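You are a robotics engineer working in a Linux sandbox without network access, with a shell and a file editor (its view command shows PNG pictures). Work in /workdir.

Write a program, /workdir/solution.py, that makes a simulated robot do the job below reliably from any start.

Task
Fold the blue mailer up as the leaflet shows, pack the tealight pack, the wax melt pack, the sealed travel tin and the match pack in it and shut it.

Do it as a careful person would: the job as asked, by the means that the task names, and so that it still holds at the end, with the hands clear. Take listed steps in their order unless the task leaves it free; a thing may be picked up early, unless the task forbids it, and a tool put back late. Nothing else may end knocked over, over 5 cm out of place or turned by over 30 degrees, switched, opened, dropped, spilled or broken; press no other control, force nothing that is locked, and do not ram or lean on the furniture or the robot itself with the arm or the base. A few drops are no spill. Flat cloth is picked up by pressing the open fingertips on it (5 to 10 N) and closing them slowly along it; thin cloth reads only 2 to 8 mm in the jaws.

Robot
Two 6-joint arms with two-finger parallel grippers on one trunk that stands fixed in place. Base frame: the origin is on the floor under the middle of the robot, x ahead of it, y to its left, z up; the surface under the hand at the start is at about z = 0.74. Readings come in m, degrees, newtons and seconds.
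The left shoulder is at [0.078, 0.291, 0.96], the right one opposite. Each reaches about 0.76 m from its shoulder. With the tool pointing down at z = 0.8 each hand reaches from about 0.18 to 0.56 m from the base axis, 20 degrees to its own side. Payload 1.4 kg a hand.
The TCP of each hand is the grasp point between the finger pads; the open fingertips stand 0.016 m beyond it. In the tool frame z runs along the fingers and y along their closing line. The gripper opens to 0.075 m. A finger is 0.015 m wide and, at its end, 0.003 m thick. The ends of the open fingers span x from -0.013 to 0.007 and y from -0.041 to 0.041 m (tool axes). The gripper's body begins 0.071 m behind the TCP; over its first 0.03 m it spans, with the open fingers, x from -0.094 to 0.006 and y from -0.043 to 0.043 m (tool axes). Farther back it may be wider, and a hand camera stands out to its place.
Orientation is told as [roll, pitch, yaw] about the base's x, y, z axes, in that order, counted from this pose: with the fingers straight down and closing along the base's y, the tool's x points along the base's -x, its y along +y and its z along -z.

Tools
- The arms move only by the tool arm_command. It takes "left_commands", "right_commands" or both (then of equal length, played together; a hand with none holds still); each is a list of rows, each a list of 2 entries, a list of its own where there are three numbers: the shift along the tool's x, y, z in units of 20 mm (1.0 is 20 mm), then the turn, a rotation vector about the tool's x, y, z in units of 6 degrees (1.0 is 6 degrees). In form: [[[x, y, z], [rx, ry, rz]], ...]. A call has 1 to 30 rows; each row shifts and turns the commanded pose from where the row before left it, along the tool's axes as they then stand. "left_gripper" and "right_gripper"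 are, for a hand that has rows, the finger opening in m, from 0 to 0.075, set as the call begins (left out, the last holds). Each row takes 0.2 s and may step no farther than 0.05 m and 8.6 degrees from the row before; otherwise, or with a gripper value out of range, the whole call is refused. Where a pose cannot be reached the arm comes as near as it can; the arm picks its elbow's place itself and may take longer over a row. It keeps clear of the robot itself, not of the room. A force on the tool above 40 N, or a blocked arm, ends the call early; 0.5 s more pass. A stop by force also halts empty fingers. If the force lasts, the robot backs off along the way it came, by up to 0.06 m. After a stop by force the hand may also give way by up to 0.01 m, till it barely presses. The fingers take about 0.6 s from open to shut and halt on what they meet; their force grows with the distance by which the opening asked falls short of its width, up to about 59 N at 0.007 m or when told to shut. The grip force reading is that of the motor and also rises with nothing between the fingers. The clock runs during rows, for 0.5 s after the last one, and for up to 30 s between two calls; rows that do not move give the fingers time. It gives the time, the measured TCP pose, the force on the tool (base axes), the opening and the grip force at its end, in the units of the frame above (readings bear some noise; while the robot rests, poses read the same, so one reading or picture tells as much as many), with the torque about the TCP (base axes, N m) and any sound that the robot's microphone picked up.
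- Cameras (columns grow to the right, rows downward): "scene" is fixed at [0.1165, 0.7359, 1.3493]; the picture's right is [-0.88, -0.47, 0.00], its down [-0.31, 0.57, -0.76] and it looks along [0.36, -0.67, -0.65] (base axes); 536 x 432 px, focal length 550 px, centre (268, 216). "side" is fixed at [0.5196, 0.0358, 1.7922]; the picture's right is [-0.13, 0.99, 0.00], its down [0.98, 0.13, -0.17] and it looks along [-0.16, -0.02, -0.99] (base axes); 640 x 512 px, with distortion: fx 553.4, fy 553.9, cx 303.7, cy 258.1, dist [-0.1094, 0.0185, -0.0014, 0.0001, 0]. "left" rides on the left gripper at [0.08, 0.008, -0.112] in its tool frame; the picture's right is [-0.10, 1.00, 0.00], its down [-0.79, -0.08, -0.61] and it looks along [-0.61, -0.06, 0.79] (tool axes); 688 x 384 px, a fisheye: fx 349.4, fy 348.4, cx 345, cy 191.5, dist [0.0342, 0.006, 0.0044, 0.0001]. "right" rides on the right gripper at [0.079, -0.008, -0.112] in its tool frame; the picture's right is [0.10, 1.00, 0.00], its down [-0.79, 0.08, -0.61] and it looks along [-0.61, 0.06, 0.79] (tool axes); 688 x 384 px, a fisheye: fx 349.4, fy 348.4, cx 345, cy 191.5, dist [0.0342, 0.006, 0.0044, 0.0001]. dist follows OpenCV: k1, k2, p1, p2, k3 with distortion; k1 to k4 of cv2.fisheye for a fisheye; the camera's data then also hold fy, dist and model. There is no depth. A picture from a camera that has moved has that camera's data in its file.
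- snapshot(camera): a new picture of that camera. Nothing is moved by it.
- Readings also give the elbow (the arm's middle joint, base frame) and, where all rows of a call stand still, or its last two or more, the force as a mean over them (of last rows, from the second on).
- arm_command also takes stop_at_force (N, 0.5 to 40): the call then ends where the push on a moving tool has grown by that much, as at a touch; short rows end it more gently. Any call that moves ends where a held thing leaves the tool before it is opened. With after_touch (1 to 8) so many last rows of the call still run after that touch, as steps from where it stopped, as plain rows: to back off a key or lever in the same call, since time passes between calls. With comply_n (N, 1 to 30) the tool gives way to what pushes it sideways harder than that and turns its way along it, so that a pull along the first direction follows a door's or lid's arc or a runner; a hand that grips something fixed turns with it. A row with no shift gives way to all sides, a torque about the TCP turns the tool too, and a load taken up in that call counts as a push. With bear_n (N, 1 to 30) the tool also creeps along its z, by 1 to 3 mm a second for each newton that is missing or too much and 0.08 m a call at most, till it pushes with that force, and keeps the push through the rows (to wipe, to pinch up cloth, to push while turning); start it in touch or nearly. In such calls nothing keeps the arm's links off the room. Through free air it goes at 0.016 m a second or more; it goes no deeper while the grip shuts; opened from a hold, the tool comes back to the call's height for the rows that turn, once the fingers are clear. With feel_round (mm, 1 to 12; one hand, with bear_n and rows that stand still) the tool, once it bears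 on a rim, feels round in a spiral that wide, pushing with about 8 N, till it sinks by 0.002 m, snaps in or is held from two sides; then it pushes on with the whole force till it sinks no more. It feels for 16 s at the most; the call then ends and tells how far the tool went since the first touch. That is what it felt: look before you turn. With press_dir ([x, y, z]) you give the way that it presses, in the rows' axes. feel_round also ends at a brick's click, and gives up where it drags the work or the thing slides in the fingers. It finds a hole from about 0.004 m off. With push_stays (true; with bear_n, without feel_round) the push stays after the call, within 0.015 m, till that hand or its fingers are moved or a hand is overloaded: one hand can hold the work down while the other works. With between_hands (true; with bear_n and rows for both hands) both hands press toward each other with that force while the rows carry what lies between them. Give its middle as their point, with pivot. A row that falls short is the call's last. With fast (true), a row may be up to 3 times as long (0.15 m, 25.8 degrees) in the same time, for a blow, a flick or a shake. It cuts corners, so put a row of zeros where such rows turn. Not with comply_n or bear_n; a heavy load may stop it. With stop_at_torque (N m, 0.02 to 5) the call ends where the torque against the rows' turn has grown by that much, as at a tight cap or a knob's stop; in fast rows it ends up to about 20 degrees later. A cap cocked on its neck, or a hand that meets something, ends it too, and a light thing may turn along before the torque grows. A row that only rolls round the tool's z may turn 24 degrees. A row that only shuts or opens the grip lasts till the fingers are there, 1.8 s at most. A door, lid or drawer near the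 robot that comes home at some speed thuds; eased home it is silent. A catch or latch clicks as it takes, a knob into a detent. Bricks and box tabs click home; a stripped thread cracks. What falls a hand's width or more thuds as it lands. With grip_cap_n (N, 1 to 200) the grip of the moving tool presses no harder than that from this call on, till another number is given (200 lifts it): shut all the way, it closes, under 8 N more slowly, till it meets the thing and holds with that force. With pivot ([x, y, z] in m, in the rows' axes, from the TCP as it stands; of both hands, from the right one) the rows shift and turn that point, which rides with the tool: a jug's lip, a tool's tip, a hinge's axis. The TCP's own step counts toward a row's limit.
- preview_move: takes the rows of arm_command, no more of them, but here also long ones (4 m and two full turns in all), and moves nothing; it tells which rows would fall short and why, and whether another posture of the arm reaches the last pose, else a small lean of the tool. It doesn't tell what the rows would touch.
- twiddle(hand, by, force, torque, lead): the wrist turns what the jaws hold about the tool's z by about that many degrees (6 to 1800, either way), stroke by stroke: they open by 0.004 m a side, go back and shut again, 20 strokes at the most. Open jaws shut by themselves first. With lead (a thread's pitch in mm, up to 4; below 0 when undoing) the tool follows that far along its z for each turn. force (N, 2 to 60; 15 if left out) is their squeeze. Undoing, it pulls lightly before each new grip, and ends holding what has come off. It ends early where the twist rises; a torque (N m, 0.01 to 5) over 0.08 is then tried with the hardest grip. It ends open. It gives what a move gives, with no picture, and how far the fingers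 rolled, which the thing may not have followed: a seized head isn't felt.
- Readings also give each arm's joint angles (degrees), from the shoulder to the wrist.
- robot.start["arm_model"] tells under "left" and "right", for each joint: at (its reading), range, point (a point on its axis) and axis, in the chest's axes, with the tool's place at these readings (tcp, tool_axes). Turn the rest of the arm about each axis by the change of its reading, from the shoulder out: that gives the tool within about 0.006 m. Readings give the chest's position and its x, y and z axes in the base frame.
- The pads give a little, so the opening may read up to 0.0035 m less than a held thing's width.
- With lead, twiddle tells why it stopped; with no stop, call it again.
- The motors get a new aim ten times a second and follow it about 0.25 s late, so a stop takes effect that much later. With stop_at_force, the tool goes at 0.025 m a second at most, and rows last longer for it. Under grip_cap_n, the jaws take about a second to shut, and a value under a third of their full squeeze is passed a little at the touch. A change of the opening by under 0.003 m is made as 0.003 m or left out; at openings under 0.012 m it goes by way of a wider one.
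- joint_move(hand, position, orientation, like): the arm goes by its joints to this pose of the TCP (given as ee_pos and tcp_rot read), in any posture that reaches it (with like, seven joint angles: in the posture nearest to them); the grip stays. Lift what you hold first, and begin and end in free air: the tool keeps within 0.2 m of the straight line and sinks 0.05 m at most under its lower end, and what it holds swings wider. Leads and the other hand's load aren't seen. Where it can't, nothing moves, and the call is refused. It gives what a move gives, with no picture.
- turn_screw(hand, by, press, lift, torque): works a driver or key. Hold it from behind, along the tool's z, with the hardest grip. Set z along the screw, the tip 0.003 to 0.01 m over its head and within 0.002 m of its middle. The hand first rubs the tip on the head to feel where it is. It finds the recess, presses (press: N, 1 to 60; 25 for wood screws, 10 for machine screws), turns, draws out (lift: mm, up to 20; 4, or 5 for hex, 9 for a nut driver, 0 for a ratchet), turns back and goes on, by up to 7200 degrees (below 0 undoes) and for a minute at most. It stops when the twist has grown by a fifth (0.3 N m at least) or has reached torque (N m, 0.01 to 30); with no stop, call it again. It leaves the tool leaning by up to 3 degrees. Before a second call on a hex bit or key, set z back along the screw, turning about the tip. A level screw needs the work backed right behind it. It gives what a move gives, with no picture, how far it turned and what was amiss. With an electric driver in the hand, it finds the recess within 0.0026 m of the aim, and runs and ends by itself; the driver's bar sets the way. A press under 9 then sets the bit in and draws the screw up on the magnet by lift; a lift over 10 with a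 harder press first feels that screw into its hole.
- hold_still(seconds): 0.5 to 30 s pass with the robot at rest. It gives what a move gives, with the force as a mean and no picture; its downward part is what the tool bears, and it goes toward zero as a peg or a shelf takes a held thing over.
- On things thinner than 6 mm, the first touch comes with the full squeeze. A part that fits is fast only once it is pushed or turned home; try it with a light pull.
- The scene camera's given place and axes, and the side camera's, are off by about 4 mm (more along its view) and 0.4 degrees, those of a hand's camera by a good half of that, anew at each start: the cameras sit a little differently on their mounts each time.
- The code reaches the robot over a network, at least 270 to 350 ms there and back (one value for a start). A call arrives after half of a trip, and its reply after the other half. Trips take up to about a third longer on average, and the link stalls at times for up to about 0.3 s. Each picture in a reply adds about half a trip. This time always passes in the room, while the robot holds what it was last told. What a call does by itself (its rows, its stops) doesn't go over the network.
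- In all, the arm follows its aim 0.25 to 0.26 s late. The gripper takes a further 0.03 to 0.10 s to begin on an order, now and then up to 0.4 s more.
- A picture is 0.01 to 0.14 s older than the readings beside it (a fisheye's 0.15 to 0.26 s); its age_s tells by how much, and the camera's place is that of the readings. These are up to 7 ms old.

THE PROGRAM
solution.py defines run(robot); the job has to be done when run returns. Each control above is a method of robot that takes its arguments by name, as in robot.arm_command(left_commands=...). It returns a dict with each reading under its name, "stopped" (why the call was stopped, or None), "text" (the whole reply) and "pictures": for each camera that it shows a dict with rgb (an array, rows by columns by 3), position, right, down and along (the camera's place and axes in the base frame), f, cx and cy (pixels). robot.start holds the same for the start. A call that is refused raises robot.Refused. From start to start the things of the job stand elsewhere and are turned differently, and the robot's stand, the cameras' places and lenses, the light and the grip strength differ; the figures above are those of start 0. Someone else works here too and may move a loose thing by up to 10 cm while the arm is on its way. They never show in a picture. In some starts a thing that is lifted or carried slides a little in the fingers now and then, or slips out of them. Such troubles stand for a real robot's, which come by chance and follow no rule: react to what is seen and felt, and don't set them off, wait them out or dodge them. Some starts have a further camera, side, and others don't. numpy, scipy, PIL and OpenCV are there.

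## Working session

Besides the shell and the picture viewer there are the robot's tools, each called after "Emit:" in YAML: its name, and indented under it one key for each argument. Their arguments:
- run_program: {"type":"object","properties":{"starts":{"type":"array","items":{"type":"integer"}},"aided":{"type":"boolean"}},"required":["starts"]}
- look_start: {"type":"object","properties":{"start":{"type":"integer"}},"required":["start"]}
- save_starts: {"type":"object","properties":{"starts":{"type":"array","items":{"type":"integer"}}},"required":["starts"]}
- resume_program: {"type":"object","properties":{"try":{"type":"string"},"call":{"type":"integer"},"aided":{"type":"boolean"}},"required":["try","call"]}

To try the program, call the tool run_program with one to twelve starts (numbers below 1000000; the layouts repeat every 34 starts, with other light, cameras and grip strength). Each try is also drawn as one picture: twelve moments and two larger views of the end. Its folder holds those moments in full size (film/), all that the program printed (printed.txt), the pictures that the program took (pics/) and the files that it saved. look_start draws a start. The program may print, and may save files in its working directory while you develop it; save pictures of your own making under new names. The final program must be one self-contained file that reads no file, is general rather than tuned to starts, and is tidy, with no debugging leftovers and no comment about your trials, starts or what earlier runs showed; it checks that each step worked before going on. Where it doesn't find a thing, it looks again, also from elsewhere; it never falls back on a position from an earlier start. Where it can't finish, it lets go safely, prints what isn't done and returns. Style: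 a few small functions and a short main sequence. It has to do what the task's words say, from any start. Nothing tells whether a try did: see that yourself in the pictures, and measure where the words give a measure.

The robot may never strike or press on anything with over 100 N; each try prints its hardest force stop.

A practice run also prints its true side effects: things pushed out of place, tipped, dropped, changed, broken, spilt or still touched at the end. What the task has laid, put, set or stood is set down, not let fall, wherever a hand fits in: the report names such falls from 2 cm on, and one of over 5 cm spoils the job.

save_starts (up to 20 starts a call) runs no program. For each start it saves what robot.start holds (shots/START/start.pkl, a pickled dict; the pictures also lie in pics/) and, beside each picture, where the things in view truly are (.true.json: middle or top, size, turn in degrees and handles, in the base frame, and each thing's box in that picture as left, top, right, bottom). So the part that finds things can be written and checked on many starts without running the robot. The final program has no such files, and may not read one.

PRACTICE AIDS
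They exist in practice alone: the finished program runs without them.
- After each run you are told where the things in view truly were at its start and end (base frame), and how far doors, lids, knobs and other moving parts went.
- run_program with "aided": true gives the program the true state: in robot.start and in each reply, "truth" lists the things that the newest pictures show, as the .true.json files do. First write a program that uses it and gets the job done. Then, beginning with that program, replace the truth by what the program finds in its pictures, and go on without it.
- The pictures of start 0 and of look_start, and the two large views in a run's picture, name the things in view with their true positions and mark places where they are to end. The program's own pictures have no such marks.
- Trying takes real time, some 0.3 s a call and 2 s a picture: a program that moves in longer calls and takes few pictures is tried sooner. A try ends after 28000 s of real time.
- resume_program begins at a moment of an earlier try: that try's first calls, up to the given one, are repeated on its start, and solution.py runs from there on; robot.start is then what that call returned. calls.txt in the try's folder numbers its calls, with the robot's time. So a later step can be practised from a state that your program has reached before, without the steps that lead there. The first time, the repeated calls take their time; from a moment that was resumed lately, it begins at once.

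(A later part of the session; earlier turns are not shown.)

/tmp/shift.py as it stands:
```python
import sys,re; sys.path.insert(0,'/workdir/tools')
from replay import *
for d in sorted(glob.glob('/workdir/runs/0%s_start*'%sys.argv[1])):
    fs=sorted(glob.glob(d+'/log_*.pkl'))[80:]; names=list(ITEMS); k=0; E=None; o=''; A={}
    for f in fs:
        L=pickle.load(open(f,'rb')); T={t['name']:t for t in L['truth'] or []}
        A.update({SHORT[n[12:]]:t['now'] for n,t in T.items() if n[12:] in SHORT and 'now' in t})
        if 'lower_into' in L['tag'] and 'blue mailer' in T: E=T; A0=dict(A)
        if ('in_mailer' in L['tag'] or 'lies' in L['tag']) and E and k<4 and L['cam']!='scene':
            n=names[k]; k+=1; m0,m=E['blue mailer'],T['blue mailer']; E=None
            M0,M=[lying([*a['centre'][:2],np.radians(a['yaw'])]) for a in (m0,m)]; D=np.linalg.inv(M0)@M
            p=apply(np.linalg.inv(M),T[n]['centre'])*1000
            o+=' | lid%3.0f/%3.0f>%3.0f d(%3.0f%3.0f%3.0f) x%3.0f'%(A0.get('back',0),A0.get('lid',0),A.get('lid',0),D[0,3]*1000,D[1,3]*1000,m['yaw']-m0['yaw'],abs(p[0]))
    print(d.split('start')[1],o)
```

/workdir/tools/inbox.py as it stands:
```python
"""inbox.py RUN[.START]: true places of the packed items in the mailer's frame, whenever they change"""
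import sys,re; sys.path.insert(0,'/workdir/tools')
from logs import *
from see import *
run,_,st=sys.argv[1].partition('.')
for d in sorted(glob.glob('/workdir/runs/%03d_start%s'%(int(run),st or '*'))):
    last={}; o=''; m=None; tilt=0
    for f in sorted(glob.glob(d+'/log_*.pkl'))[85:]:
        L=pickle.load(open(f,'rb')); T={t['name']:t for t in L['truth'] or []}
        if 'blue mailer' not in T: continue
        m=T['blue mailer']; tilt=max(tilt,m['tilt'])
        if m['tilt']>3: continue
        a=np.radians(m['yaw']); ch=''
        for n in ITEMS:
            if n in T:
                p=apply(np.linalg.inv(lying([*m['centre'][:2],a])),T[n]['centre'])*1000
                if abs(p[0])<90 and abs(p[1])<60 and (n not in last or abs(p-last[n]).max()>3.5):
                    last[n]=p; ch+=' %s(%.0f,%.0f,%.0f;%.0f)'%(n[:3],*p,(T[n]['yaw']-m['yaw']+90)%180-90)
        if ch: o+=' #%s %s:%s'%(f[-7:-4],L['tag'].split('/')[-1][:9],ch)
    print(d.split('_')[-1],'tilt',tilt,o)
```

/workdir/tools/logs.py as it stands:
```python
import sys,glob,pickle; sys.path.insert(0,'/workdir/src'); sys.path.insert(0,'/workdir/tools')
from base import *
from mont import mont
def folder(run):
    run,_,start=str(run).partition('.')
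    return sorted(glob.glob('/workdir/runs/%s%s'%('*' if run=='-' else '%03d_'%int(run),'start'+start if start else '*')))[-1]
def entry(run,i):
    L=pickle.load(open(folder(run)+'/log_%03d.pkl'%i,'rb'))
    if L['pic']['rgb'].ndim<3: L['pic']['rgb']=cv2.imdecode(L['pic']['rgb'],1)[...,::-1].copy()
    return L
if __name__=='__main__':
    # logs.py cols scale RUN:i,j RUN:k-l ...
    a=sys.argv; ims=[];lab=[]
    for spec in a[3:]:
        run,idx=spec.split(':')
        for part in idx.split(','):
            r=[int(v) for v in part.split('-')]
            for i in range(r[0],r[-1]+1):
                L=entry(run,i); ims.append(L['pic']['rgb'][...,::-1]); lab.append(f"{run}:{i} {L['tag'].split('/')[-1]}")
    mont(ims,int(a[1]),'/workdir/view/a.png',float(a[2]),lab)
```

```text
start 72: the program ran to its end; ended at 889 s after 498 calls; force stops 0; side effects: none; picture: runs/083_start72/film.png
truly, at the start (base frame, m): blue mailer middle [0.426, 0.05, 0.741], turned -88.0 degrees; tealight pack middle [0.369, 0.321, 0.749], turned 16.0 degrees; blue mailer inside top [0.43, 0.05, 0.743], turned -88.0 degrees; wax melt pack middle [0.477, 0.34, 0.749], turned -47.0 degrees; sealed travel tin middle [0.514, -0.244, 0.75], turned -172.0 degrees; match pack middle [0.483, -0.314, 0.748], turned -15.0 degrees; blue mailer right inner wall middle [0.433, -0.137, 0.741], turned to 0.0 degrees (shut 90.0, open 0.0); blue mailer right wall top middle [0.432, -0.105, 0.741], turned to 0.0 degrees (shut 90.0, open 0.0); blue mailer right front ear middle [0.343, -0.069, 0.741], turned to -0.0 degrees (shut 90.0, open 0.0); blue mailer right outer wall middle [0.43, -0.073, 0.741], turned to -0.0 degrees (shut 90.0, open 0.0); blue mailer left front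 ear middle [0.335, 0.163, 0.741], turned to -0.0 degrees (shut 90.0, open 0.0); blue mailer right back ear middle [0.517, -0.063, 0.741], turned to 0.0 degrees (shut 90.0, open 0.0); blue mailer front wall middle [0.338, 0.047, 0.741], turned to 0.0 degrees (shut 90.0, open 0.0); blue mailer left outer wall middle [0.421, 0.172, 0.741], turned to -0.0 degrees (shut 90.0, open 0.0); blue mailer left wall top middle [0.42, 0.205, 0.741], turned to 0.0 degrees (shut 90.0, open 0.0); blue mailer left inner wall middle [0.419, 0.236, 0.741], turned to 0.0 degrees (shut 90.0, open 0.0)
truly, at the end (base frame, m): blue votive cup middle [0.39, -0.51, 0.766], turned -90.0 degrees; blue mailer left wall top middle [0.414, 0.1, 0.8], turned to 80.5 degrees (shut 90.0, open 0.0); blue mailer right wall top middle [0.408, -0.08, 0.8], turned to 82.1 degrees (shut 90.0, open 0.0); blue mailer left outer wall middle [0.414, 0.104, 0.771], turned to 89.6 degrees (shut 90.0, open 0.0); blue mailer left inner wall middle [0.414, 0.097, 0.772], turned to 98.7 degrees (shut 90.0, open 0.0); blue mailer right outer wall middle [0.408, -0.083, 0.771], turned to 89.6 degrees (shut 90.0, open 0.0); blue mailer right inner wall middle [0.408, -0.076, 0.772], turned to 97.2 degrees (shut 90.0, open 0.0); blue mailer right lid wing middle [0.408, -0.071, 0.776], turned to 92.0 degrees (shut 90.0, open 0.0); white votive cup middle [0.49, -0.51, 0.766], turned -90.0 degrees; green votive cup middle [0.39, -0.61, 0.766], turned -90.0 degrees; blue mailer front wall middle [0.352, 0.012, 0.77], turned to 89.3 degrees (shut 90.0, open 0.0); blue mailer tuck flap middle [0.355, 0.012, 0.769], turned to 88.4 degrees (shut 90.0, open 0.0); blue mailer lid middle [0.411, 0.01, 0.797], turned to 91.2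 degrees (shut 90.0, open 0.0); red votive cup middle [0.49, -0.61, 0.766], turned -90.0 degrees; blue mailer back wall middle [0.469, 0.008, 0.771], turned to 91.1 degrees (shut 90.0, open 0.0)
truly, parts that move: blue mailer right inner wall turns from 90 (shut) to 0 (open) degrees: 0 at the start, 0 to 110.9 on the way, 97.2 at the end; blue mailer right wall top turns from 90 (shut) to 0 (open) degrees: 0 at the start, 0 to 99 on the way, 82.1 at the end; blue mailer right front ear turns from 90 (shut) to 0 (open) degrees: -0 at the start, -29.9 to 166.2 on the way, 89.5 at the end; blue mailer right outer wall turns from 90 (shut) to 0 (open) degrees: -0 at the start, -0 to 90.6 on the way, 89.6 at the end; blue mailer left front ear turns from 90 (shut) to 0 (open) degrees: -0 at the start, -29.9 to 166.3 on the way, 89.5 at the end; blue mailer right back ear turns from 90 (shut) to 0 (open) degrees: 0 at the start, -34.7 to 170.7 on the way, 89.5 at the end; blue mailer front wall turns from 90 (shut) to 0 (open) degrees: 0 at the start, 0 to 147.6 on the way, 89.3 at the end; blue mailer left outer wall turns from 90 (shut) to 0 (open) degrees: -0 at the start, -0 to 90.7 on the way, 89.6 at the end
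END 884.3

start 100: the program ran to its end; ended at 922 s after 510 calls; force stops 0; side effects: none; picture: runs/083_start100/film.png
truly, at the start (base frame, m): blue mailer middle [0.421, 0.066, 0.741], turned -76.0 degrees; tealight pack middle [0.407, 0.35, 0.749], turned 8.0 degrees; blue mailer inside top [0.425, 0.067, 0.743], turned -76.0 degrees; wax melt pack middle [0.667, 0.337, 0.749], turned -18.0 degrees; sealed travel tin middle [0.644, -0.296, 0.75], turned -88.0 degrees; match pack middle [0.588, -0.167, 0.748], turned -105.0 degrees; blue votive cup middle [0.44, -0.51, 0.766], turned -90.0 degrees; green votive cup middle [0.44, -0.61, 0.766], turned -90.0 degrees; white votive cup middle [0.54, -0.51, 0.766], turned -90.0 degrees; blue mailer left inner wall middle [0.376, 0.247, 0.741], turned to 0.0 degrees (shut 90.0, open 0.0); red votive cup middle [0.54, -0.61, 0.766], turned -90.0 degrees; blue mailer left wall top middle [0.383, 0.217, 0.741], turned to 0.0 degrees (shut 90.0, open 0.0); blue mailer left outer wall middle [0.391, 0.185, 0.741], turned to -0.0 degrees (shut 90.0, open 0.0); blue mailer left back ear middle [0.477, 0.2, 0.741], turned to 0.0 degrees (shut 90.0, open 0.0); blue mailer left front ear middle [0.309, 0.158, 0.741], turned to -0.0 degrees (shut 90.0, open 0.0)
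truly, at the end (base frame, m): blue mailer left wall top middle [0.416, 0.105, 0.8], turned to 80.2 degrees (shut 90.0, open 0.0); blue votive cup middle [0.44, -0.51, 0.766], turned -90.0 degrees; blue mailer left outer wall middle [0.416, 0.109, 0.771], turned to 89.6 degrees (shut 90.0, open 0.0); blue mailer right wall top middle [0.411, -0.075, 0.8], turned to 81.0 degrees (shut 90.0, open 0.0); blue mailer left inner wall middle [0.415, 0.101, 0.772], turned to 99.0 degrees (shut 90.0, open 0.0); blue mailer left lid wing middle [0.415, 0.096, 0.776], turned to 92.4 degrees (shut 90.0, open 0.0); blue mailer right outer wall middle [0.411, -0.078, 0.771], turned to 89.6 degrees (shut 90.0, open 0.0); blue mailer right inner wall middle [0.411, -0.071, 0.772], turned to 98.2 degrees (shut 90.0, open 0.0); white votive cup middle [0.54, -0.51, 0.766], turned -90.0 degrees; blue mailer front wall middle [0.354, 0.017, 0.77], turned to 89.1 degrees (shut 90.0, open 0.0); green votive cup middle [0.44, -0.61, 0.766], turned -90.0 degrees; blue mailer lid middle [0.414, 0.015, 0.797], turned to 91.0 degrees (shut 90.0, open 0.0); blue mailer back wall middle [0.472, 0.014, 0.771], turned to 91.3 degrees (shut 90.0, open 0.0); red votive cup middle [0.54, -0.61, 0.766], turned -90.0 degrees
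truly, parts that move: blue mailer left inner wall turns from 90 (shut) to 0 (open) degrees: 0 at the start, 0 to 111.5 on the way, 99 at the end; blue mailer left wall top turns from 90 (shut) to 0 (open) degrees: 0 at the start, 0 to 98.7 on the way, 80.2 at the end; blue mailer left outer wall turns from 90 (shut) to 0 (open) degrees: -0 at the start, -0 to 90.7 on the way, 89.6 at the end; blue mailer left back ear turns from 90 (shut) to 0 (open) degrees: 0 at the start, -30.2 to 169.4 on the way, 89.5 at the end; blue mailer left front ear turns from 90 (shut) to 0 (open) degrees: -0 at the start, -27.9 to 166.7 on the way, 89.5 at the end; blue mailer right front ear turns from 90 (shut) to 0 (open) degrees: -0 at the start, -27.9 to 166.7 on the way, 89.5 at the end; blue mailer right inner wall turns from 90 (shut) to 0 (open) degrees: 0 at the start, 0 to 111 on the way, 98.2 at the end; blue mailer front wall turns from 90 (shut) to 0 (open) degrees: 0 at the start, 0 to 147.1 on the way, 89.1 at the end
END 916.9

start 101: the program ran to its end; ended at 915 s after 526 calls; force stops 0; side effects: none; picture: runs/083_start101/film.png
truly, at the start (base frame, m): blue mailer middle [0.382, -0.031, 0.741], turned -95.0 degrees; tealight pack middle [0.513, 0.181, 0.749], turned 111.0 degrees; blue mailer inside top [0.386, -0.032, 0.743], turned -95.0 degrees; wax melt pack middle [0.499, 0.31, 0.749], turned -130.0 degrees; sealed travel tin middle [0.462, -0.268, 0.75], turned 171.0 degrees; match pack middle [0.518, -0.418, 0.748], turned -172.0 degrees; blue mailer left front ear middle [0.305, 0.092, 0.741], turned to -0.0 degrees (shut 90.0, open 0.0); blue mailer left wall top middle [0.395, 0.123, 0.741], turned to 0.0 degrees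 (shut 90.0, open 0.0); blue mailer left outer wall middle [0.392, 0.091, 0.741], turned to -0.0 degrees (shut 90.0, open 0.0); blue mailer left inner wall middle [0.398, 0.155, 0.741], turned to 0.0 degrees (shut 90.0, open 0.0); blue mailer right front ear middle [0.285, -0.139, 0.741], turned to -0.0 degrees (shut 90.0, open 0.0); blue mailer front wall middle [0.294, -0.024, 0.741], turned to 0.0 degrees (shut 90.0, open 0.0); blue mailer right outer wall middle [0.371, -0.153, 0.741], turned to -0.0 degrees (shut 90.0, open 0.0); blue mailer right wall top middle [0.368, -0.186, 0.741], turned to 0.0 degrees (shut 90.0, open 0.0); blue mailer right inner wall middle [0.365, -0.217, 0.741], turned to 0.0 degrees (shut 90.0, open 0.0); blue mailer left back ear middle [0.478, 0.077, 0.741], turned to 0.0 degrees (shut 90.0, open 0.0)
truly, at the end (base frame, m): blue mailer left wall top middle [0.395, 0.098, 0.8], turned to 80.5 degrees (shut 90.0, open 0.0); blue mailer left outer wall middle [0.395, 0.101, 0.771], turned to 89.6 degrees (shut 90.0, open 0.0); blue mailer right wall top middle [0.392, -0.083, 0.8], turned to 80.7 degrees (shut 90.0, open 0.0); blue mailer left inner wall middle [0.395, 0.094, 0.772], turned to 98.7 degrees (shut 90.0, open 0.0); blue mailer left lid wing middle [0.395, 0.089, 0.776], turned to 91.2 degrees (shut 90.0, open 0.0); blue votive cup middle [0.39, -0.56, 0.766], turned -90.0 degrees; blue mailer right outer wall middle [0.392, -0.086, 0.771], turned to 89.6 degrees (shut 90.0, open 0.0); blue mailer right inner wall middle [0.392, -0.079, 0.772], turned to 98.5 degrees (shut 90.0, open 0.0); blue mailer front wall middle [0.334, 0.009, 0.77], turned to 89.1 degrees (shut 90.0, open 0.0); blue mailer tuck flap middle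 [0.337, 0.009, 0.769], turned to 88.5 degrees (shut 90.0, open 0.0); white votive cup middle [0.49, -0.56, 0.766], turned -90.0 degrees; blue mailer lid middle [0.394, 0.008, 0.797], turned to 91.0 degrees (shut 90.0, open 0.0); green votive cup middle [0.39, -0.66, 0.766], turned -90.0 degrees; blue mailer back wall middle [0.452, 0.007, 0.771], turned to 91.3 degrees (shut 90.0, open 0.0); red votive cup middle [0.49, -0.66, 0.766], turned -90.0 degrees
truly, parts that move: blue mailer left front ear turns from 90 (shut) to 0 (open) degrees: -0 at the start, -36.6 to 166.5 on the way, 89.5 at the end; blue mailer left wall top turns from 90 (shut) to 0 (open) degrees: 0 at the start, 0 to 99.1 on the way, 80.5 at the end; blue mailer left outer wall turns from 90 (shut) to 0 (open) degrees: -0 at the start, -0 to 90.6 on the way, 89.6 at the end; blue mailer left inner wall turns from 90 (shut) to 0 (open) degrees: 0 at the start, 0 to 110.8 on the way, 98.7 at the end; blue mailer right front ear turns from 90 (shut) to 0 (open) degrees: -0 at the start, -36.6 to 170.1 on the way, 89.5 at the end; blue mailer front wall turns from 90 (shut) to 0 (open) degrees: 0 at the start, 0 to 149.1 on the way, 89.1 at the end; blue mailer right outer wall turns from 90 (shut) to 0 (open) degrees: -0 at the start, -0 to 90.7 on the way, 89.6 at the end; blue mailer right wall top turns from 90 (shut) to 0 (open) degrees: 0 at the start, 0 to 98.7 on the way, 80.7 at the end
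END 910.0

start 102: the program ran to its end; ended at 953 s after 524 calls; force stops 0; side effects: none; picture: runs/083_start102/film.png
truly, at the start (base frame, m): blue mailer middle [0.363, 0.011, 0.741], turned -43.0 degrees; tealight pack middle [0.249, 0.328, 0.749], turned -103.0 degrees; blue mailer inside top [0.365, 0.014, 0.743], turned -43.0 degrees; wax melt pack middle [0.353, 0.337, 0.749], turned 24.0 degrees; sealed travel tin middle [0.365, -0.221, 0.75], turned 72.0 degrees; match pack middle [0.401, -0.306, 0.748], turned -26.0 degrees; blue mailer left back ear middle [0.337, 0.154, 0.741], turned to 0.0 degrees (shut 90.0, open 0.0); blue mailer front wall middle [0.303, -0.053, 0.741], turned to 0.0 degrees (shut 90.0, open 0.0); blue mailer left lid wing middle [0.407, 0.21, 0.741], turned to 0.0 degrees (shut 90.0, open 0.0); blue mailer right front ear middle [0.388, -0.131, 0.741], turned to -0.0 degrees (shut 90.0, open 0.0); blue mailer left outer wall middle [0.273, 0.095, 0.741], turned to -0.0 degrees (shut 90.0, open 0.0); blue mailer left wall top middle [0.249, 0.117, 0.741], turned to 0.0 degrees (shut 90.0, open 0.0); blue mailer left inner wall middle [0.226, 0.139, 0.741], turned to 0.0 degrees (shut 90.0, open 0.0); blue mailer back wall middle [0.423, 0.076, 0.741], turned to -0.0 degrees (shut 90.0, open 0.0); blue mailer lid middle [0.482, 0.139, 0.741], turned to -0.0 degrees (shut 90.0, open 0.0); blue mailer right outer wall middle [0.452, -0.072, 0.741], turned to -0.0 degrees (shut 90.0, open 0.0)
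truly, at the end (base frame, m): blue votive cup middle [0.34, -0.46, 0.766], turned -90.0 degrees; white votive cup middle [0.44, -0.46, 0.766], turned -90.0 degrees; blue mailer left wall top middle [0.388, 0.093, 0.8], turned to 80.2 degrees (shut 90.0, open 0.0); green votive cup middle [0.34, -0.56, 0.766], turned -90.0 degrees; blue mailer right wall top middle [0.394, -0.087, 0.8], turned to 81.7 degrees (shut 90.0, open 0.0); blue mailer left outer wall middle [0.388, 0.096, 0.771], turned to 89.6 degrees (shut 90.0, open 0.0); blue mailer left inner wall middle [0.388, 0.089, 0.772], turned to 99.0 degrees (shut 90.0, open 0.0); blue mailer right outer wall middle [0.394, -0.091, 0.771], turned to 89.6 degrees (shut 90.0, open 0.0); blue mailer right inner wall middle [0.394, -0.084, 0.772], turned to 97.5 degrees (shut 90.0, open 0.0); blue mailer right lid wing middle [0.394, -0.079, 0.776], turned to 91.6 degrees (shut 90.0, open 0.0); red votive cup middle [0.44, -0.56, 0.766], turned -90.0 degrees; blue mailer front wall middle [0.332, 0.001, 0.77], turned to 89.2 degrees (shut 90.0, open 0.0); blue mailer tuck flap middle [0.335, 0.001, 0.769], turned to 88.5 degrees (shut 90.0, open 0.0); blue mailer lid middle [0.391, 0.003, 0.797], turned to 91.0 degrees (shut 90.0, open 0.0); blue mailer back wall middle [0.449, 0.005, 0.771], turned to 91.3 degrees (shut 90.0, open 0.0)
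truly, parts that move: blue mailer left back ear turns from 90 (shut) to 0 (open) degrees: 0 at the start, -47.1 to 172 on the way, 89.5 at the end; blue mailer front wall turns from 90 (shut) to 0 (open) degrees: 0 at the start, 0 to 149.9 on the way, 89.2 at the end; blue mailer left lid wing turns from 90 (shut) to 0 (open) degrees: 0 at the start, -0.6 to 172 on the way, 91.3 at the end; blue mailer right front ear turns from 90 (shut) to 0 (open) degrees: -0 at the start, -38.6 to 166.5 on the way, 89.5 at the end; blue mailer left outer wall turns from 90 (shut) to 0 (open) degrees: -0 at the start, -0 to 90.6 on the way, 89.6 at the end; blue mailer left wall top turns from 90 (shut) to 0 (open) degrees: 0 at the start, 0 to 99.1 on the way, 80.2 at the end; blue mailer left inner wall turns from 90 (shut) to 0 (open) degrees: 0 at the start, 0 to 110.5 on the way, 99 at the end; blue mailer back wall turns from 90 (shut) to 0 (open) degrees: -0 at the start, -0 to 151.6 on the way, 91.3 at the end
retry at 691 c368: the sealed travel tin does not come into the jaws
END 947.3

start 103: the program ran to its end; ended at 972 s after 522 calls; force stops 0; side effects: none; picture: runs/083_start103/film.png
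truly, at the start (base frame, m): blue mailer middle [0.404, 0.16, 0.741], turned 165.0 degrees; tealight pack middle [0.368, 0.424, 0.749], turned -6.0 degrees; blue mailer inside top [0.403, 0.157, 0.743], turned 165.0 degrees; wax melt pack middle [0.461, 0.346, 0.749], turned -92.0 degrees; sealed travel tin middle [0.395, -0.283, 0.75], turned 175.0 degrees; match pack middle [0.491, -0.186, 0.748], turned -36.0 degrees; blue mailer right outer wall middle [0.286, 0.193, 0.741], turned to -0.0 degrees (shut 90.0, open 0.0); blue mailer right front ear middle [0.315, 0.275, 0.741], turned to -0.0 degrees (shut 90.0, open 0.0); blue mailer right wall top middle [0.255, 0.201, 0.741], turned to 0.0 degrees (shut 90.0, open 0.0); blue mailer front wall middle [0.427, 0.245, 0.741], turned to 0.0 degrees (shut 90.0, open 0.0); blue mailer right inner wall middle [0.224, 0.209, 0.741], turned to 0.0 degrees (shut 90.0, open 0.0); blue mailer right back ear middle [0.269, 0.107, 0.741], turned to 0.0 degrees (shut 90.0, open 0.0); blue mailer right lid wing middle [0.258, 0.018, 0.741], turned to 0.0 degrees (shut 90.0, open 0.0); blue mailer tuck flap middle [0.337, -0.088, 0.741], turned to -0.0 degrees (shut 90.0, open 0.0); blue mailer back wall middle [0.381, 0.075, 0.741], turned to -0.0 degrees (shut 90.0, open 0.0); blue mailer lid middle [0.358, -0.008, 0.741], turned to -0.0 degrees (shut 90.0, open 0.0)
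truly, at the end (base frame, m): blue mailer middle [0.404, 0.006, 0.741], turned -88.0 degrees; blue votive cup middle [0.34, -0.46, 0.766], turned -90.0 degrees; white votive cup middle [0.44, -0.46, 0.766], turned -90.0 degrees; blue mailer left wall top middle [0.402, 0.096, 0.8], turned to 80.6 degrees (shut 90.0, open 0.0); green votive cup middle [0.34, -0.56, 0.766], turned -90.0 degrees; blue mailer left outer wall middle [0.402, 0.1, 0.771], turned to 89.6 degrees (shut 90.0, open 0.0); blue mailer left inner wall middle [0.402, 0.092, 0.772], turned to 98.6 degrees (shut 90.0, open 0.0); blue mailer right wall top middle [0.407, -0.084, 0.8], turned to 80.5 degrees (shut 90.0, open 0.0); blue mailer left lid wing middle [0.402, 0.088, 0.776], turned to 91.4 degrees (shut 90.0, open 0.0); blue mailer right outer wall middle [0.407, -0.087, 0.771], turned to 89.6 degrees (shut 90.0, open 0.0); blue mailer right inner wall middle [0.407, -0.08, 0.772], turned to 98.7 degrees (shut 90.0, open 0.0); red votive cup middle [0.44, -0.56, 0.766], turned -90.0 degrees; blue mailer front wall middle [0.345, 0.004, 0.77], turned to 89.2 degrees (shut 90.0, open 0.0); blue mailer tuck flap middle [0.348, 0.004, 0.769], turned to 88.5 degrees (shut 90.0, open 0.0); blue mailer lid middle [0.405, 0.006, 0.797], turned to 91.0 degrees (shut 90.0, open 0.0); blue mailer back wall middle [0.463, 0.008, 0.771], turned to 91.3 degrees (shut 90.0, open 0.0)
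truly, parts that move: blue mailer right outer wall turns from 90 (shut) to 0 (open) degrees: -0 at the start, -0 to 90.6 on the way, 89.6 at the end; blue mailer right front ear turns from 90 (shut) to 0 (open) degrees: -0 at the start, -26.9 to 165.7 on the way, 89.5 at the end; blue mailer right wall top turns from 90 (shut) to 0 (open) degrees: 0 at the start, 0 to 99.1 on the way, 80.5 at the end; blue mailer front wall turns from 90 (shut) to 0 (open) degrees: 0 at the start, 0 to 146.3 on the way, 89.2 at the end; blue mailer right inner wall turns from 90 (shut) to 0 (open) degrees: 0 at the start, 0 to 111.2 on the way, 98.7 at the end; blue mailer right back ear turns from 90 (shut) to 0 (open) degrees: 0 at the start, -70 to 172 on the way, 89.5 at the end; blue mailer right lid wing turns from 90 (shut) to 0 (open) degrees: 0 at the start, 0 to 172 on the way, 92.5 at the end; blue mailer tuck flap turns from 90 (shut) to 0 (open) degrees: -0 at the start, -0 to 123.2 on the way, 88.5 at the end
END 967.0

start 104: the program ran to its end; ended at 918 s after 495 calls; force stops 0; side effects: none; picture: runs/083_start104/film.png
truly, at the start (base frame, m): blue mailer middle [0.312, -0.066, 0.741], turned -109.0 degrees; tealight pack middle [0.271, 0.24, 0.749], turned -80.0 degrees; blue mailer inside top [0.316, -0.068, 0.743], turned -109.0 degrees; wax melt pack middle [0.51, 0.255, 0.749], turned -26.0 degrees; sealed travel tin middle [0.272, -0.382, 0.75], turned -158.0 degrees; match pack middle [0.598, -0.283, 0.748], turned -77.0 degrees; blue mailer left wall top middle [0.362, 0.08, 0.741], turned to 0.0 degrees (shut 90.0, open 0.0); blue mailer left outer wall middle [0.351, 0.05, 0.741], turned to -0.0 degrees (shut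 90.0, open 0.0); blue mailer left inner wall middle [0.372, 0.11, 0.741], turned to 0.0 degrees (shut 90.0, open 0.0); blue mailer right back ear middle [0.356, -0.204, 0.741], turned to 0.0 degrees (shut 90.0, open 0.0); blue mailer left front ear middle [0.267, 0.072, 0.741], turned to -0.0 degrees (shut 90.0, open 0.0); blue mailer right wall top middle [0.262, -0.213, 0.741], turned to 0.0 degrees (shut 90.0, open 0.0); blue mailer right inner wall middle [0.252, -0.243, 0.741], turned to 0.0 degrees (shut 90.0, open 0.0); blue mailer right outer wall middle [0.272, -0.182, 0.741], turned to -0.0 degrees (shut 90.0, open 0.0); blue mailer left back ear middle [0.431, 0.016, 0.741], turned to 0.0 degrees (shut 90.0, open 0.0); blue mailer right lid wing middle [0.445, -0.221, 0.741], turned to 0.0 degrees (shut 90.0, open 0.0)
truly, at the end (base frame, m): blue mailer left wall top middle [0.398, 0.094, 0.8], turned to 80.3 degrees (shut 90.0, open 0.0); blue mailer right wall top middle [0.399, -0.086, 0.8], turned to 80.9 degrees (shut 90.0, open 0.0); blue mailer left outer wall middle [0.398, 0.098, 0.771], turned to 89.6 degrees (shut 90.0, open 0.0); blue mailer left inner wall middle [0.398, 0.091, 0.772], turned to 98.9 degrees (shut 90.0, open 0.0); blue mailer left lid wing middle [0.398, 0.085, 0.776], turned to 92.2 degrees (shut 90.0, open 0.0); blue mailer right outer wall middle [0.399, -0.089, 0.771], turned to 89.6 degrees (shut 90.0, open 0.0); blue mailer right inner wall middle [0.399, -0.082, 0.772], turned to 98.3 degrees (shut 90.0, open 0.0); blue mailer right lid wing middle [0.399, -0.077, 0.776], turned to 93.0 degrees (shut 90.0, open 0.0); blue votive cup middle [0.34, -0.61, 0.766], turned -90.0 degrees; blue mailer front wall middle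 [0.339, 0.004, 0.77], turned to 89.1 degrees (shut 90.0, open 0.0); white votive cup middle [0.44, -0.61, 0.766], turned -90.0 degrees; blue mailer lid middle [0.399, 0.004, 0.797], turned to 91.0 degrees (shut 90.0, open 0.0); blue mailer back wall middle [0.457, 0.004, 0.771], turned to 91.3 degrees (shut 90.0, open 0.0); green votive cup middle [0.34, -0.71, 0.766], turned -90.0 degrees; red votive cup middle [0.44, -0.71, 0.766], turned -90.0 degrees
truly, parts that move: blue mailer left wall top turns from 90 (shut) to 0 (open) degrees: 0 at the start, 0 to 99 on the way, 80.3 at the end; blue mailer left outer wall turns from 90 (shut) to 0 (open) degrees: -0 at the start, -0 to 90.6 on the way, 89.6 at the end; blue mailer left inner wall turns from 90 (shut) to 0 (open) degrees: 0 at the start, 0 to 110 on the way, 98.9 at the end; blue mailer right back ear turns from 90 (shut) to 0 (open) degrees: 0 at the start, -39 to 172 on the way, 89.6 at the end; blue mailer left front ear turns from 90 (shut) to 0 (open) degrees: -0 at the start, -26.6 to 166.4 on the way, 89.5 at the end; blue mailer right wall top turns from 90 (shut) to 0 (open) degrees: 0 at the start, 0 to 98.8 on the way, 80.9 at the end; blue mailer right inner wall turns from 90 (shut) to 0 (open) degrees: 0 at the start, 0 to 109.9 on the way, 98.3 at the end; blue mailer right outer wall turns from 90 (shut) to 0 (open) degrees: -0 at the start, -0 to 90.6 on the way, 89.6 at the end
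END 912.2
```

```bash
cd /workdir && grep 'wedge lid\|LOOK.*shut_lid\|does not' runs/083_start93/log.txt | head -40; echo; python3 tools/inbox.py 083; python3 /tmp/shift.py 83
```

```text
 923.3 c523     wedge lid 20 tuck 116
 924.3 c524     wedge lid 24 tuck 114
 925.4 c525     wedge lid 27 tuck 114
 926.6 c526     wedge lid 35 tuck 120
 927.6 c527     wedge lid 36 tuck 122
 928.8 c528     wedge lid 36 tuck 125
 930.5 c529     wedge lid 39 tuck 125
 934.9 c531     wedge lid 46 tuck 124
 936.5 c532     wedge lid 53 tuck 123
 938.0 c533     wedge lid 59 tuck 121
 939.4 c534     wedge lid 65 tuck 121
 940.6 c535     wedge lid 69 tuck 119
 945.9 c538     wedge lid 83 tuck 18
 950.3 c539     wedge lid 84 tuck 15
 959.7 c545 #163 LOOK attempt/shut_lid n559 ag0.97 at 409 12 268 err -6 -6 -1 lid=83(82) tuck=85(96) 1.2s
 959.7 c545 !! WITHDRAW the lid does not stay shut
 977.2 c556     wedge lid 83 tuck 8
 981.6 c557     wedge lid 84 tuck 7
 990.8 c563 #172 LOOK attempt/shut_lid n553 ag0.97 at 410 12 268 tuck=84(96) 1.1s
 990.8 c563 !! WITHDRAW the lid does not stay shut
1008.0 c574     wedge lid 86 tuck 3
1012.5 c575     wedge lid 92 tuck -8
1021.8 c581 #181 LOOK attempt/shut_lid n551 ag0.98 at 413 8 268 lid=88(92) tuck=82(88) 1.6s

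start100 tilt 0  #094 lower_int: tea(-16,11,87;0) #096 in_mailer: tea(-22,28,12;-2) #100 lower_int: wax(-22,-7,85;-3) #102 in_mailer: tea(-21,32,12;-2) wax(-25,-18,12;-1) #106 lower_int: sea(31,7,89;59) #108 in_mailer: sea(44,27,13;62) #110 lower_int: mat(29,-10,89;0) #112 in_mailer: sea(44,31,13;59) mat(42,-22,11;-1) #134 fold_wing: wax(-25,-22,12;0)
start101 tilt 0  #104 lower_int: tea(-10,7,88;0) #106 in_mailer: tea(-14,21,12;-4) #108 lower_int: wax(-14,-15,86;-4) #110 in_mailer: tea(-13,32,12;-5) wax(-21,-21,12;-4) #112 lower_int: sea(25,5,90;-83) #114 in_mailer: tea(-24,32,12;-5) sea(42,23,13;-80) #118 lower_int: mat(26,-12,91;0) #120 in_mailer: wax(-28,-22,12;-2) sea(42,29,13;-78) mat(38,-25,11;1)
start102 tilt 0  #099 lower_int: tea(-16,8,89;0) #101 in_mailer: tea(-20,26,12;-1) #103 lower_int: wax(-19,-12,89;-1) #105 in_mailer: tea(-19,35,12;-1) wax(-22,-20,12;-1) #116 lower_int: sea(31,8,88;14) #118 in_mailer: tea(-23,34,12;-1) sea(44,24,13;15) #121 lower_int: mat(31,-13,88;0) #123 in_mailer: sea(44,31,13;12) mat(41,-23,11;0) #139 fold_wing: wax(-25,-21,12;0)
start103 tilt 0  #106 lower_int: tea(-16,7,92;1) #108 in_mailer: tea(-21,26,12;0) #110 lower_int: wax(-19,-11,88;-1) #112 in_mailer: tea(-19,33,12;-1) wax(-22,-18,12;-1) #114 lower_int: sea(32,6,89;-58) #116 in_mailer: sea(45,27,13;-58) #118 lower_int: mat(33,-11,87;0) #120 in_mailer: sea(45,33,13;-59) mat(45,-21,11;-1)
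start104 tilt 0  #095 lower_int: tea(-16,8,89;0) #097 in_mailer: tea(-21,28,12;0) #099 lower_int: wax(-19,-10,87;0) #101 in_mailer: tea(-21,32,12;0) wax(-22,-19,12;-1) #103 lower_int: sea(29,1,93;-37) #105 in_mailer: sea(42,23,13;-38) #109 lower_int: mat(29,-14,90;0) #111 in_mailer: tea(-25,34,12;0) sea(42,32,13;-36) mat(41,-26,11;-1) #139 shut_lid: wax(-26,-21,12;0)
start70 tilt 0  #095 lower_int: tea(-16,7,89;0) #097 in_mailer: tea(-19,23,12;-5) #099 lower_int: wax(-17,-14,87;-5) #101 in_mailer: tea(-18,36,12;0) wax(-21,-19,12;-5) #103 lower_int: sea(30,1,93;-42) #105 in_mailer: tea(-22,35,12;-1) sea(44,21,13;-38) #109 lower_int: mat(30,-13,86;0) #111 in_mailer: mat(46,-23,11;-2) #124 fold_wing: sea(43,25,13;-42)
start72 tilt 0  #101 lower_int: tea(-14,9,88;0) #103 in_mailer: tea(-19,26,12;-4) #105 lower_int: wax(-19,-12,84;-5) #107 in_mailer: tea(-18,31,12;-2) wax(-22,-20,12;-3) #109 lower_int: sea(31,5,89;-80) #111 in_mailer: sea(46,28,13;-78) #113 lower_int: mat(30,-10,87;0) #115 in_mailer: sea(45,33,13;-79) mat(44,-20,11;0)
start73 tilt 0  #101 lower_int: tea(-18,11,90;1) #103 in_mailer: tea(-21,21,12;-5) #105 lower_int: wax(-21,-13,87;-5) #107 in_mailer: tea(-19,35,12;-1) wax(-25,-19,12;-7) #109 lower_int: sea(30,2,86;26) #111 in_mailer: tea(-23,35,12;-2) sea(44,25,13;34) #113 lower_int: mat(29,-12,89;0) #115 in_mailer: sea(43,33,13;33) mat(41,-21,11;0)
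start81 tilt 0  #096 lower_int: tea(-16,11,88;1) #098 in_mailer: tea(-18,27,12;-4) #100 lower_int: wax(-16,-12,83;-4) #102 in_mailer: tea(-19,32,12;-4) wax(-22,-19,12;-3) #106 lower_int: sea(31,2,89;6) #108 in_mailer: sea(46,26,13;11) #110 lower_int: mat(33,-13,90;0) #112 in_mailer: sea(46,31,13;11) mat(43,-23,11;0) #146 shut_lid: wax(-24,-23,12;-3)
start91 tilt 0  #098 lower_int: tea(-24,9,89;0) #100 in_mailer: tea(-27,28,12;-1) #102 lower_int: wax(-16,-10,87;-2) #104 in_mailer: tea(-27,33,12;0) wax(-18,-19,12;0) #106 lower_int: sea(29,0,91;-68) #108 in_mailer: sea(42,24,13;-69) #110 lower_int: mat(29,-12,88;0) #112 in_mailer: wax(-25,-19,12;0) sea(43,30,13;-69) mat(41,-26,11;0)
start93 tilt 0  #110 lower_int: tea(-15,8,91;1) #112 in_mailer: tea(-16,18,12;-7) #114 lower_int: wax(-22,-16,89;-7) #116 in_mailer: tea(-14,28,12;-7) wax(-26,-23,12;-8) #120 lower_int: sea(28,-4,89;-53) #122 in_mailer: tea(-20,28,12;-8) sea(45,15,13;-50) #124 lower_int: mat(33,-18,89;-3) #126 in_mailer: mat(51,-28,21;-4) #151 fold_wing: mat(50,-29,12;1)
start95 tilt 0  #103 lower_int: tea(-18,12,89;1) #105 in_mailer: tea(-20,24,12;-3) #113 lower_int: wax(-22,-11,88;-3) #115 in_mailer: tea(-20,30,12;1) wax(-21,-16,12;-5) #119 lower_int: sea(27,5,90;2) #121 in_mailer: tea(-25,28,12;1) sea(42,26,13;3) #123 lower_int: mat(29,-14,90;0) #125 in_mailer: wax(-25,-18,12;-3) sea(42,32,13;2) mat(41,-22,11;0)
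100  | lid 89/  1> -2 d(  0  4  2) x 22 | lid 89/ -2> -2 d(  1  7  2) x 25 | lid 89/ -2> -2 d(  0  4  0) x 44 | lid 89/ -2> -2 d( -1  4  0) x 42
101  | lid 89/  6>  4 d( -1  6  4) x 14 | lid 89/  4>  1 d(  2  2  4) x 21 | lid 89/  1>  1 d( -2  1  0) x 42 | lid 89/  1>  1 d( -1  0 -1) x 38
102  | lid 89/  1> -1 d(  0  3  1) x 20 | lid 89/ -1> -3 d(  0  1  1) x 22 | lid 89/ -3> -3 d(  0  1  0) x 44 | lid 89/ -3> -3 d( -0 -1  0) x 41
103  | lid 89/  0> -1 d(  1  2  1) x 21 | lid 89/ -1> -3 d(  0  2  1) x 22 | lid 89/ -3> -3 d( -1  3 -1) x 45 | lid 89/ -3> -3 d(  0 -0  0) x 45
104  | lid 89/  1> -2 d(  0  0  0) x 21 | lid 89/ -2> -3 d(  1  2  1) x 22 | lid 89/ -3> -3 d(  0  0  0) x 42 | lid 89/ -3> -3 d( -0 -2 -1) x 41
70  | lid 89/  3>  2 d(  0  8  5) x 19 | lid 89/  2> -1 d( -1  4  5) x 21 | lid 89/ -1> -0 d( -2  1  0) x 44 | lid 89/ -0> -1 d( -0  0  0) x 46
72  | lid 89/  0> -0 d(  0  5  3) x 19 | lid 89/ -0> -2 d(  1  4  2) x 22 | lid 89/ -2> -2 d(  0  2  0) x 46 | lid 89/ -2> -2 d( -1  2 -1) x 44
73  | lid 89/  3>  2 d(  0  9  5) x 21 | lid 89/  2> -0 d(  0  4  6) x 25 | lid 89/ -0>  0 d(  0  1  0) x 44 | lid 89/  0> -2 d( -1  1  0) x 41
81  | lid 89/  3>  2 d( -1  8  4) x 18 | lid 89/  2> -2 d(  1  5  4) x 22 | lid 89/ -2> -2 d( -2  3  0) x 46 | lid 89/ -2> -2 d(  0  1  0) x 43
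91  | lid 89/  1> -2 d(  0  2  1) x 27 | lid 89/ -2> -4 d(  1  3  0) x 18 | lid 89/ -4> -4 d( -0 -0  0) x 42 | lid 89/ -4> -4 d( -0 -1  0) x 41
93  | lid 89/  5>  4 d( -2 12  7) x 16 | lid 89/  4>  1 d(  1 10  8) x 26 | lid 90/  1>  1 d( -1  3  1) x 45 | lid 89/  1>  0 d(  0  0  0) x 51
95  | lid 89/  0> -0 d( -1  7  4) x 20 | lid 89/ -0> -3 d(  1  3  2) x 21 | lid 89/ -3> -3 d( -1  5  0) x 42 | lid 89/ -3> -3 d( -1  1 -1) x 41
```

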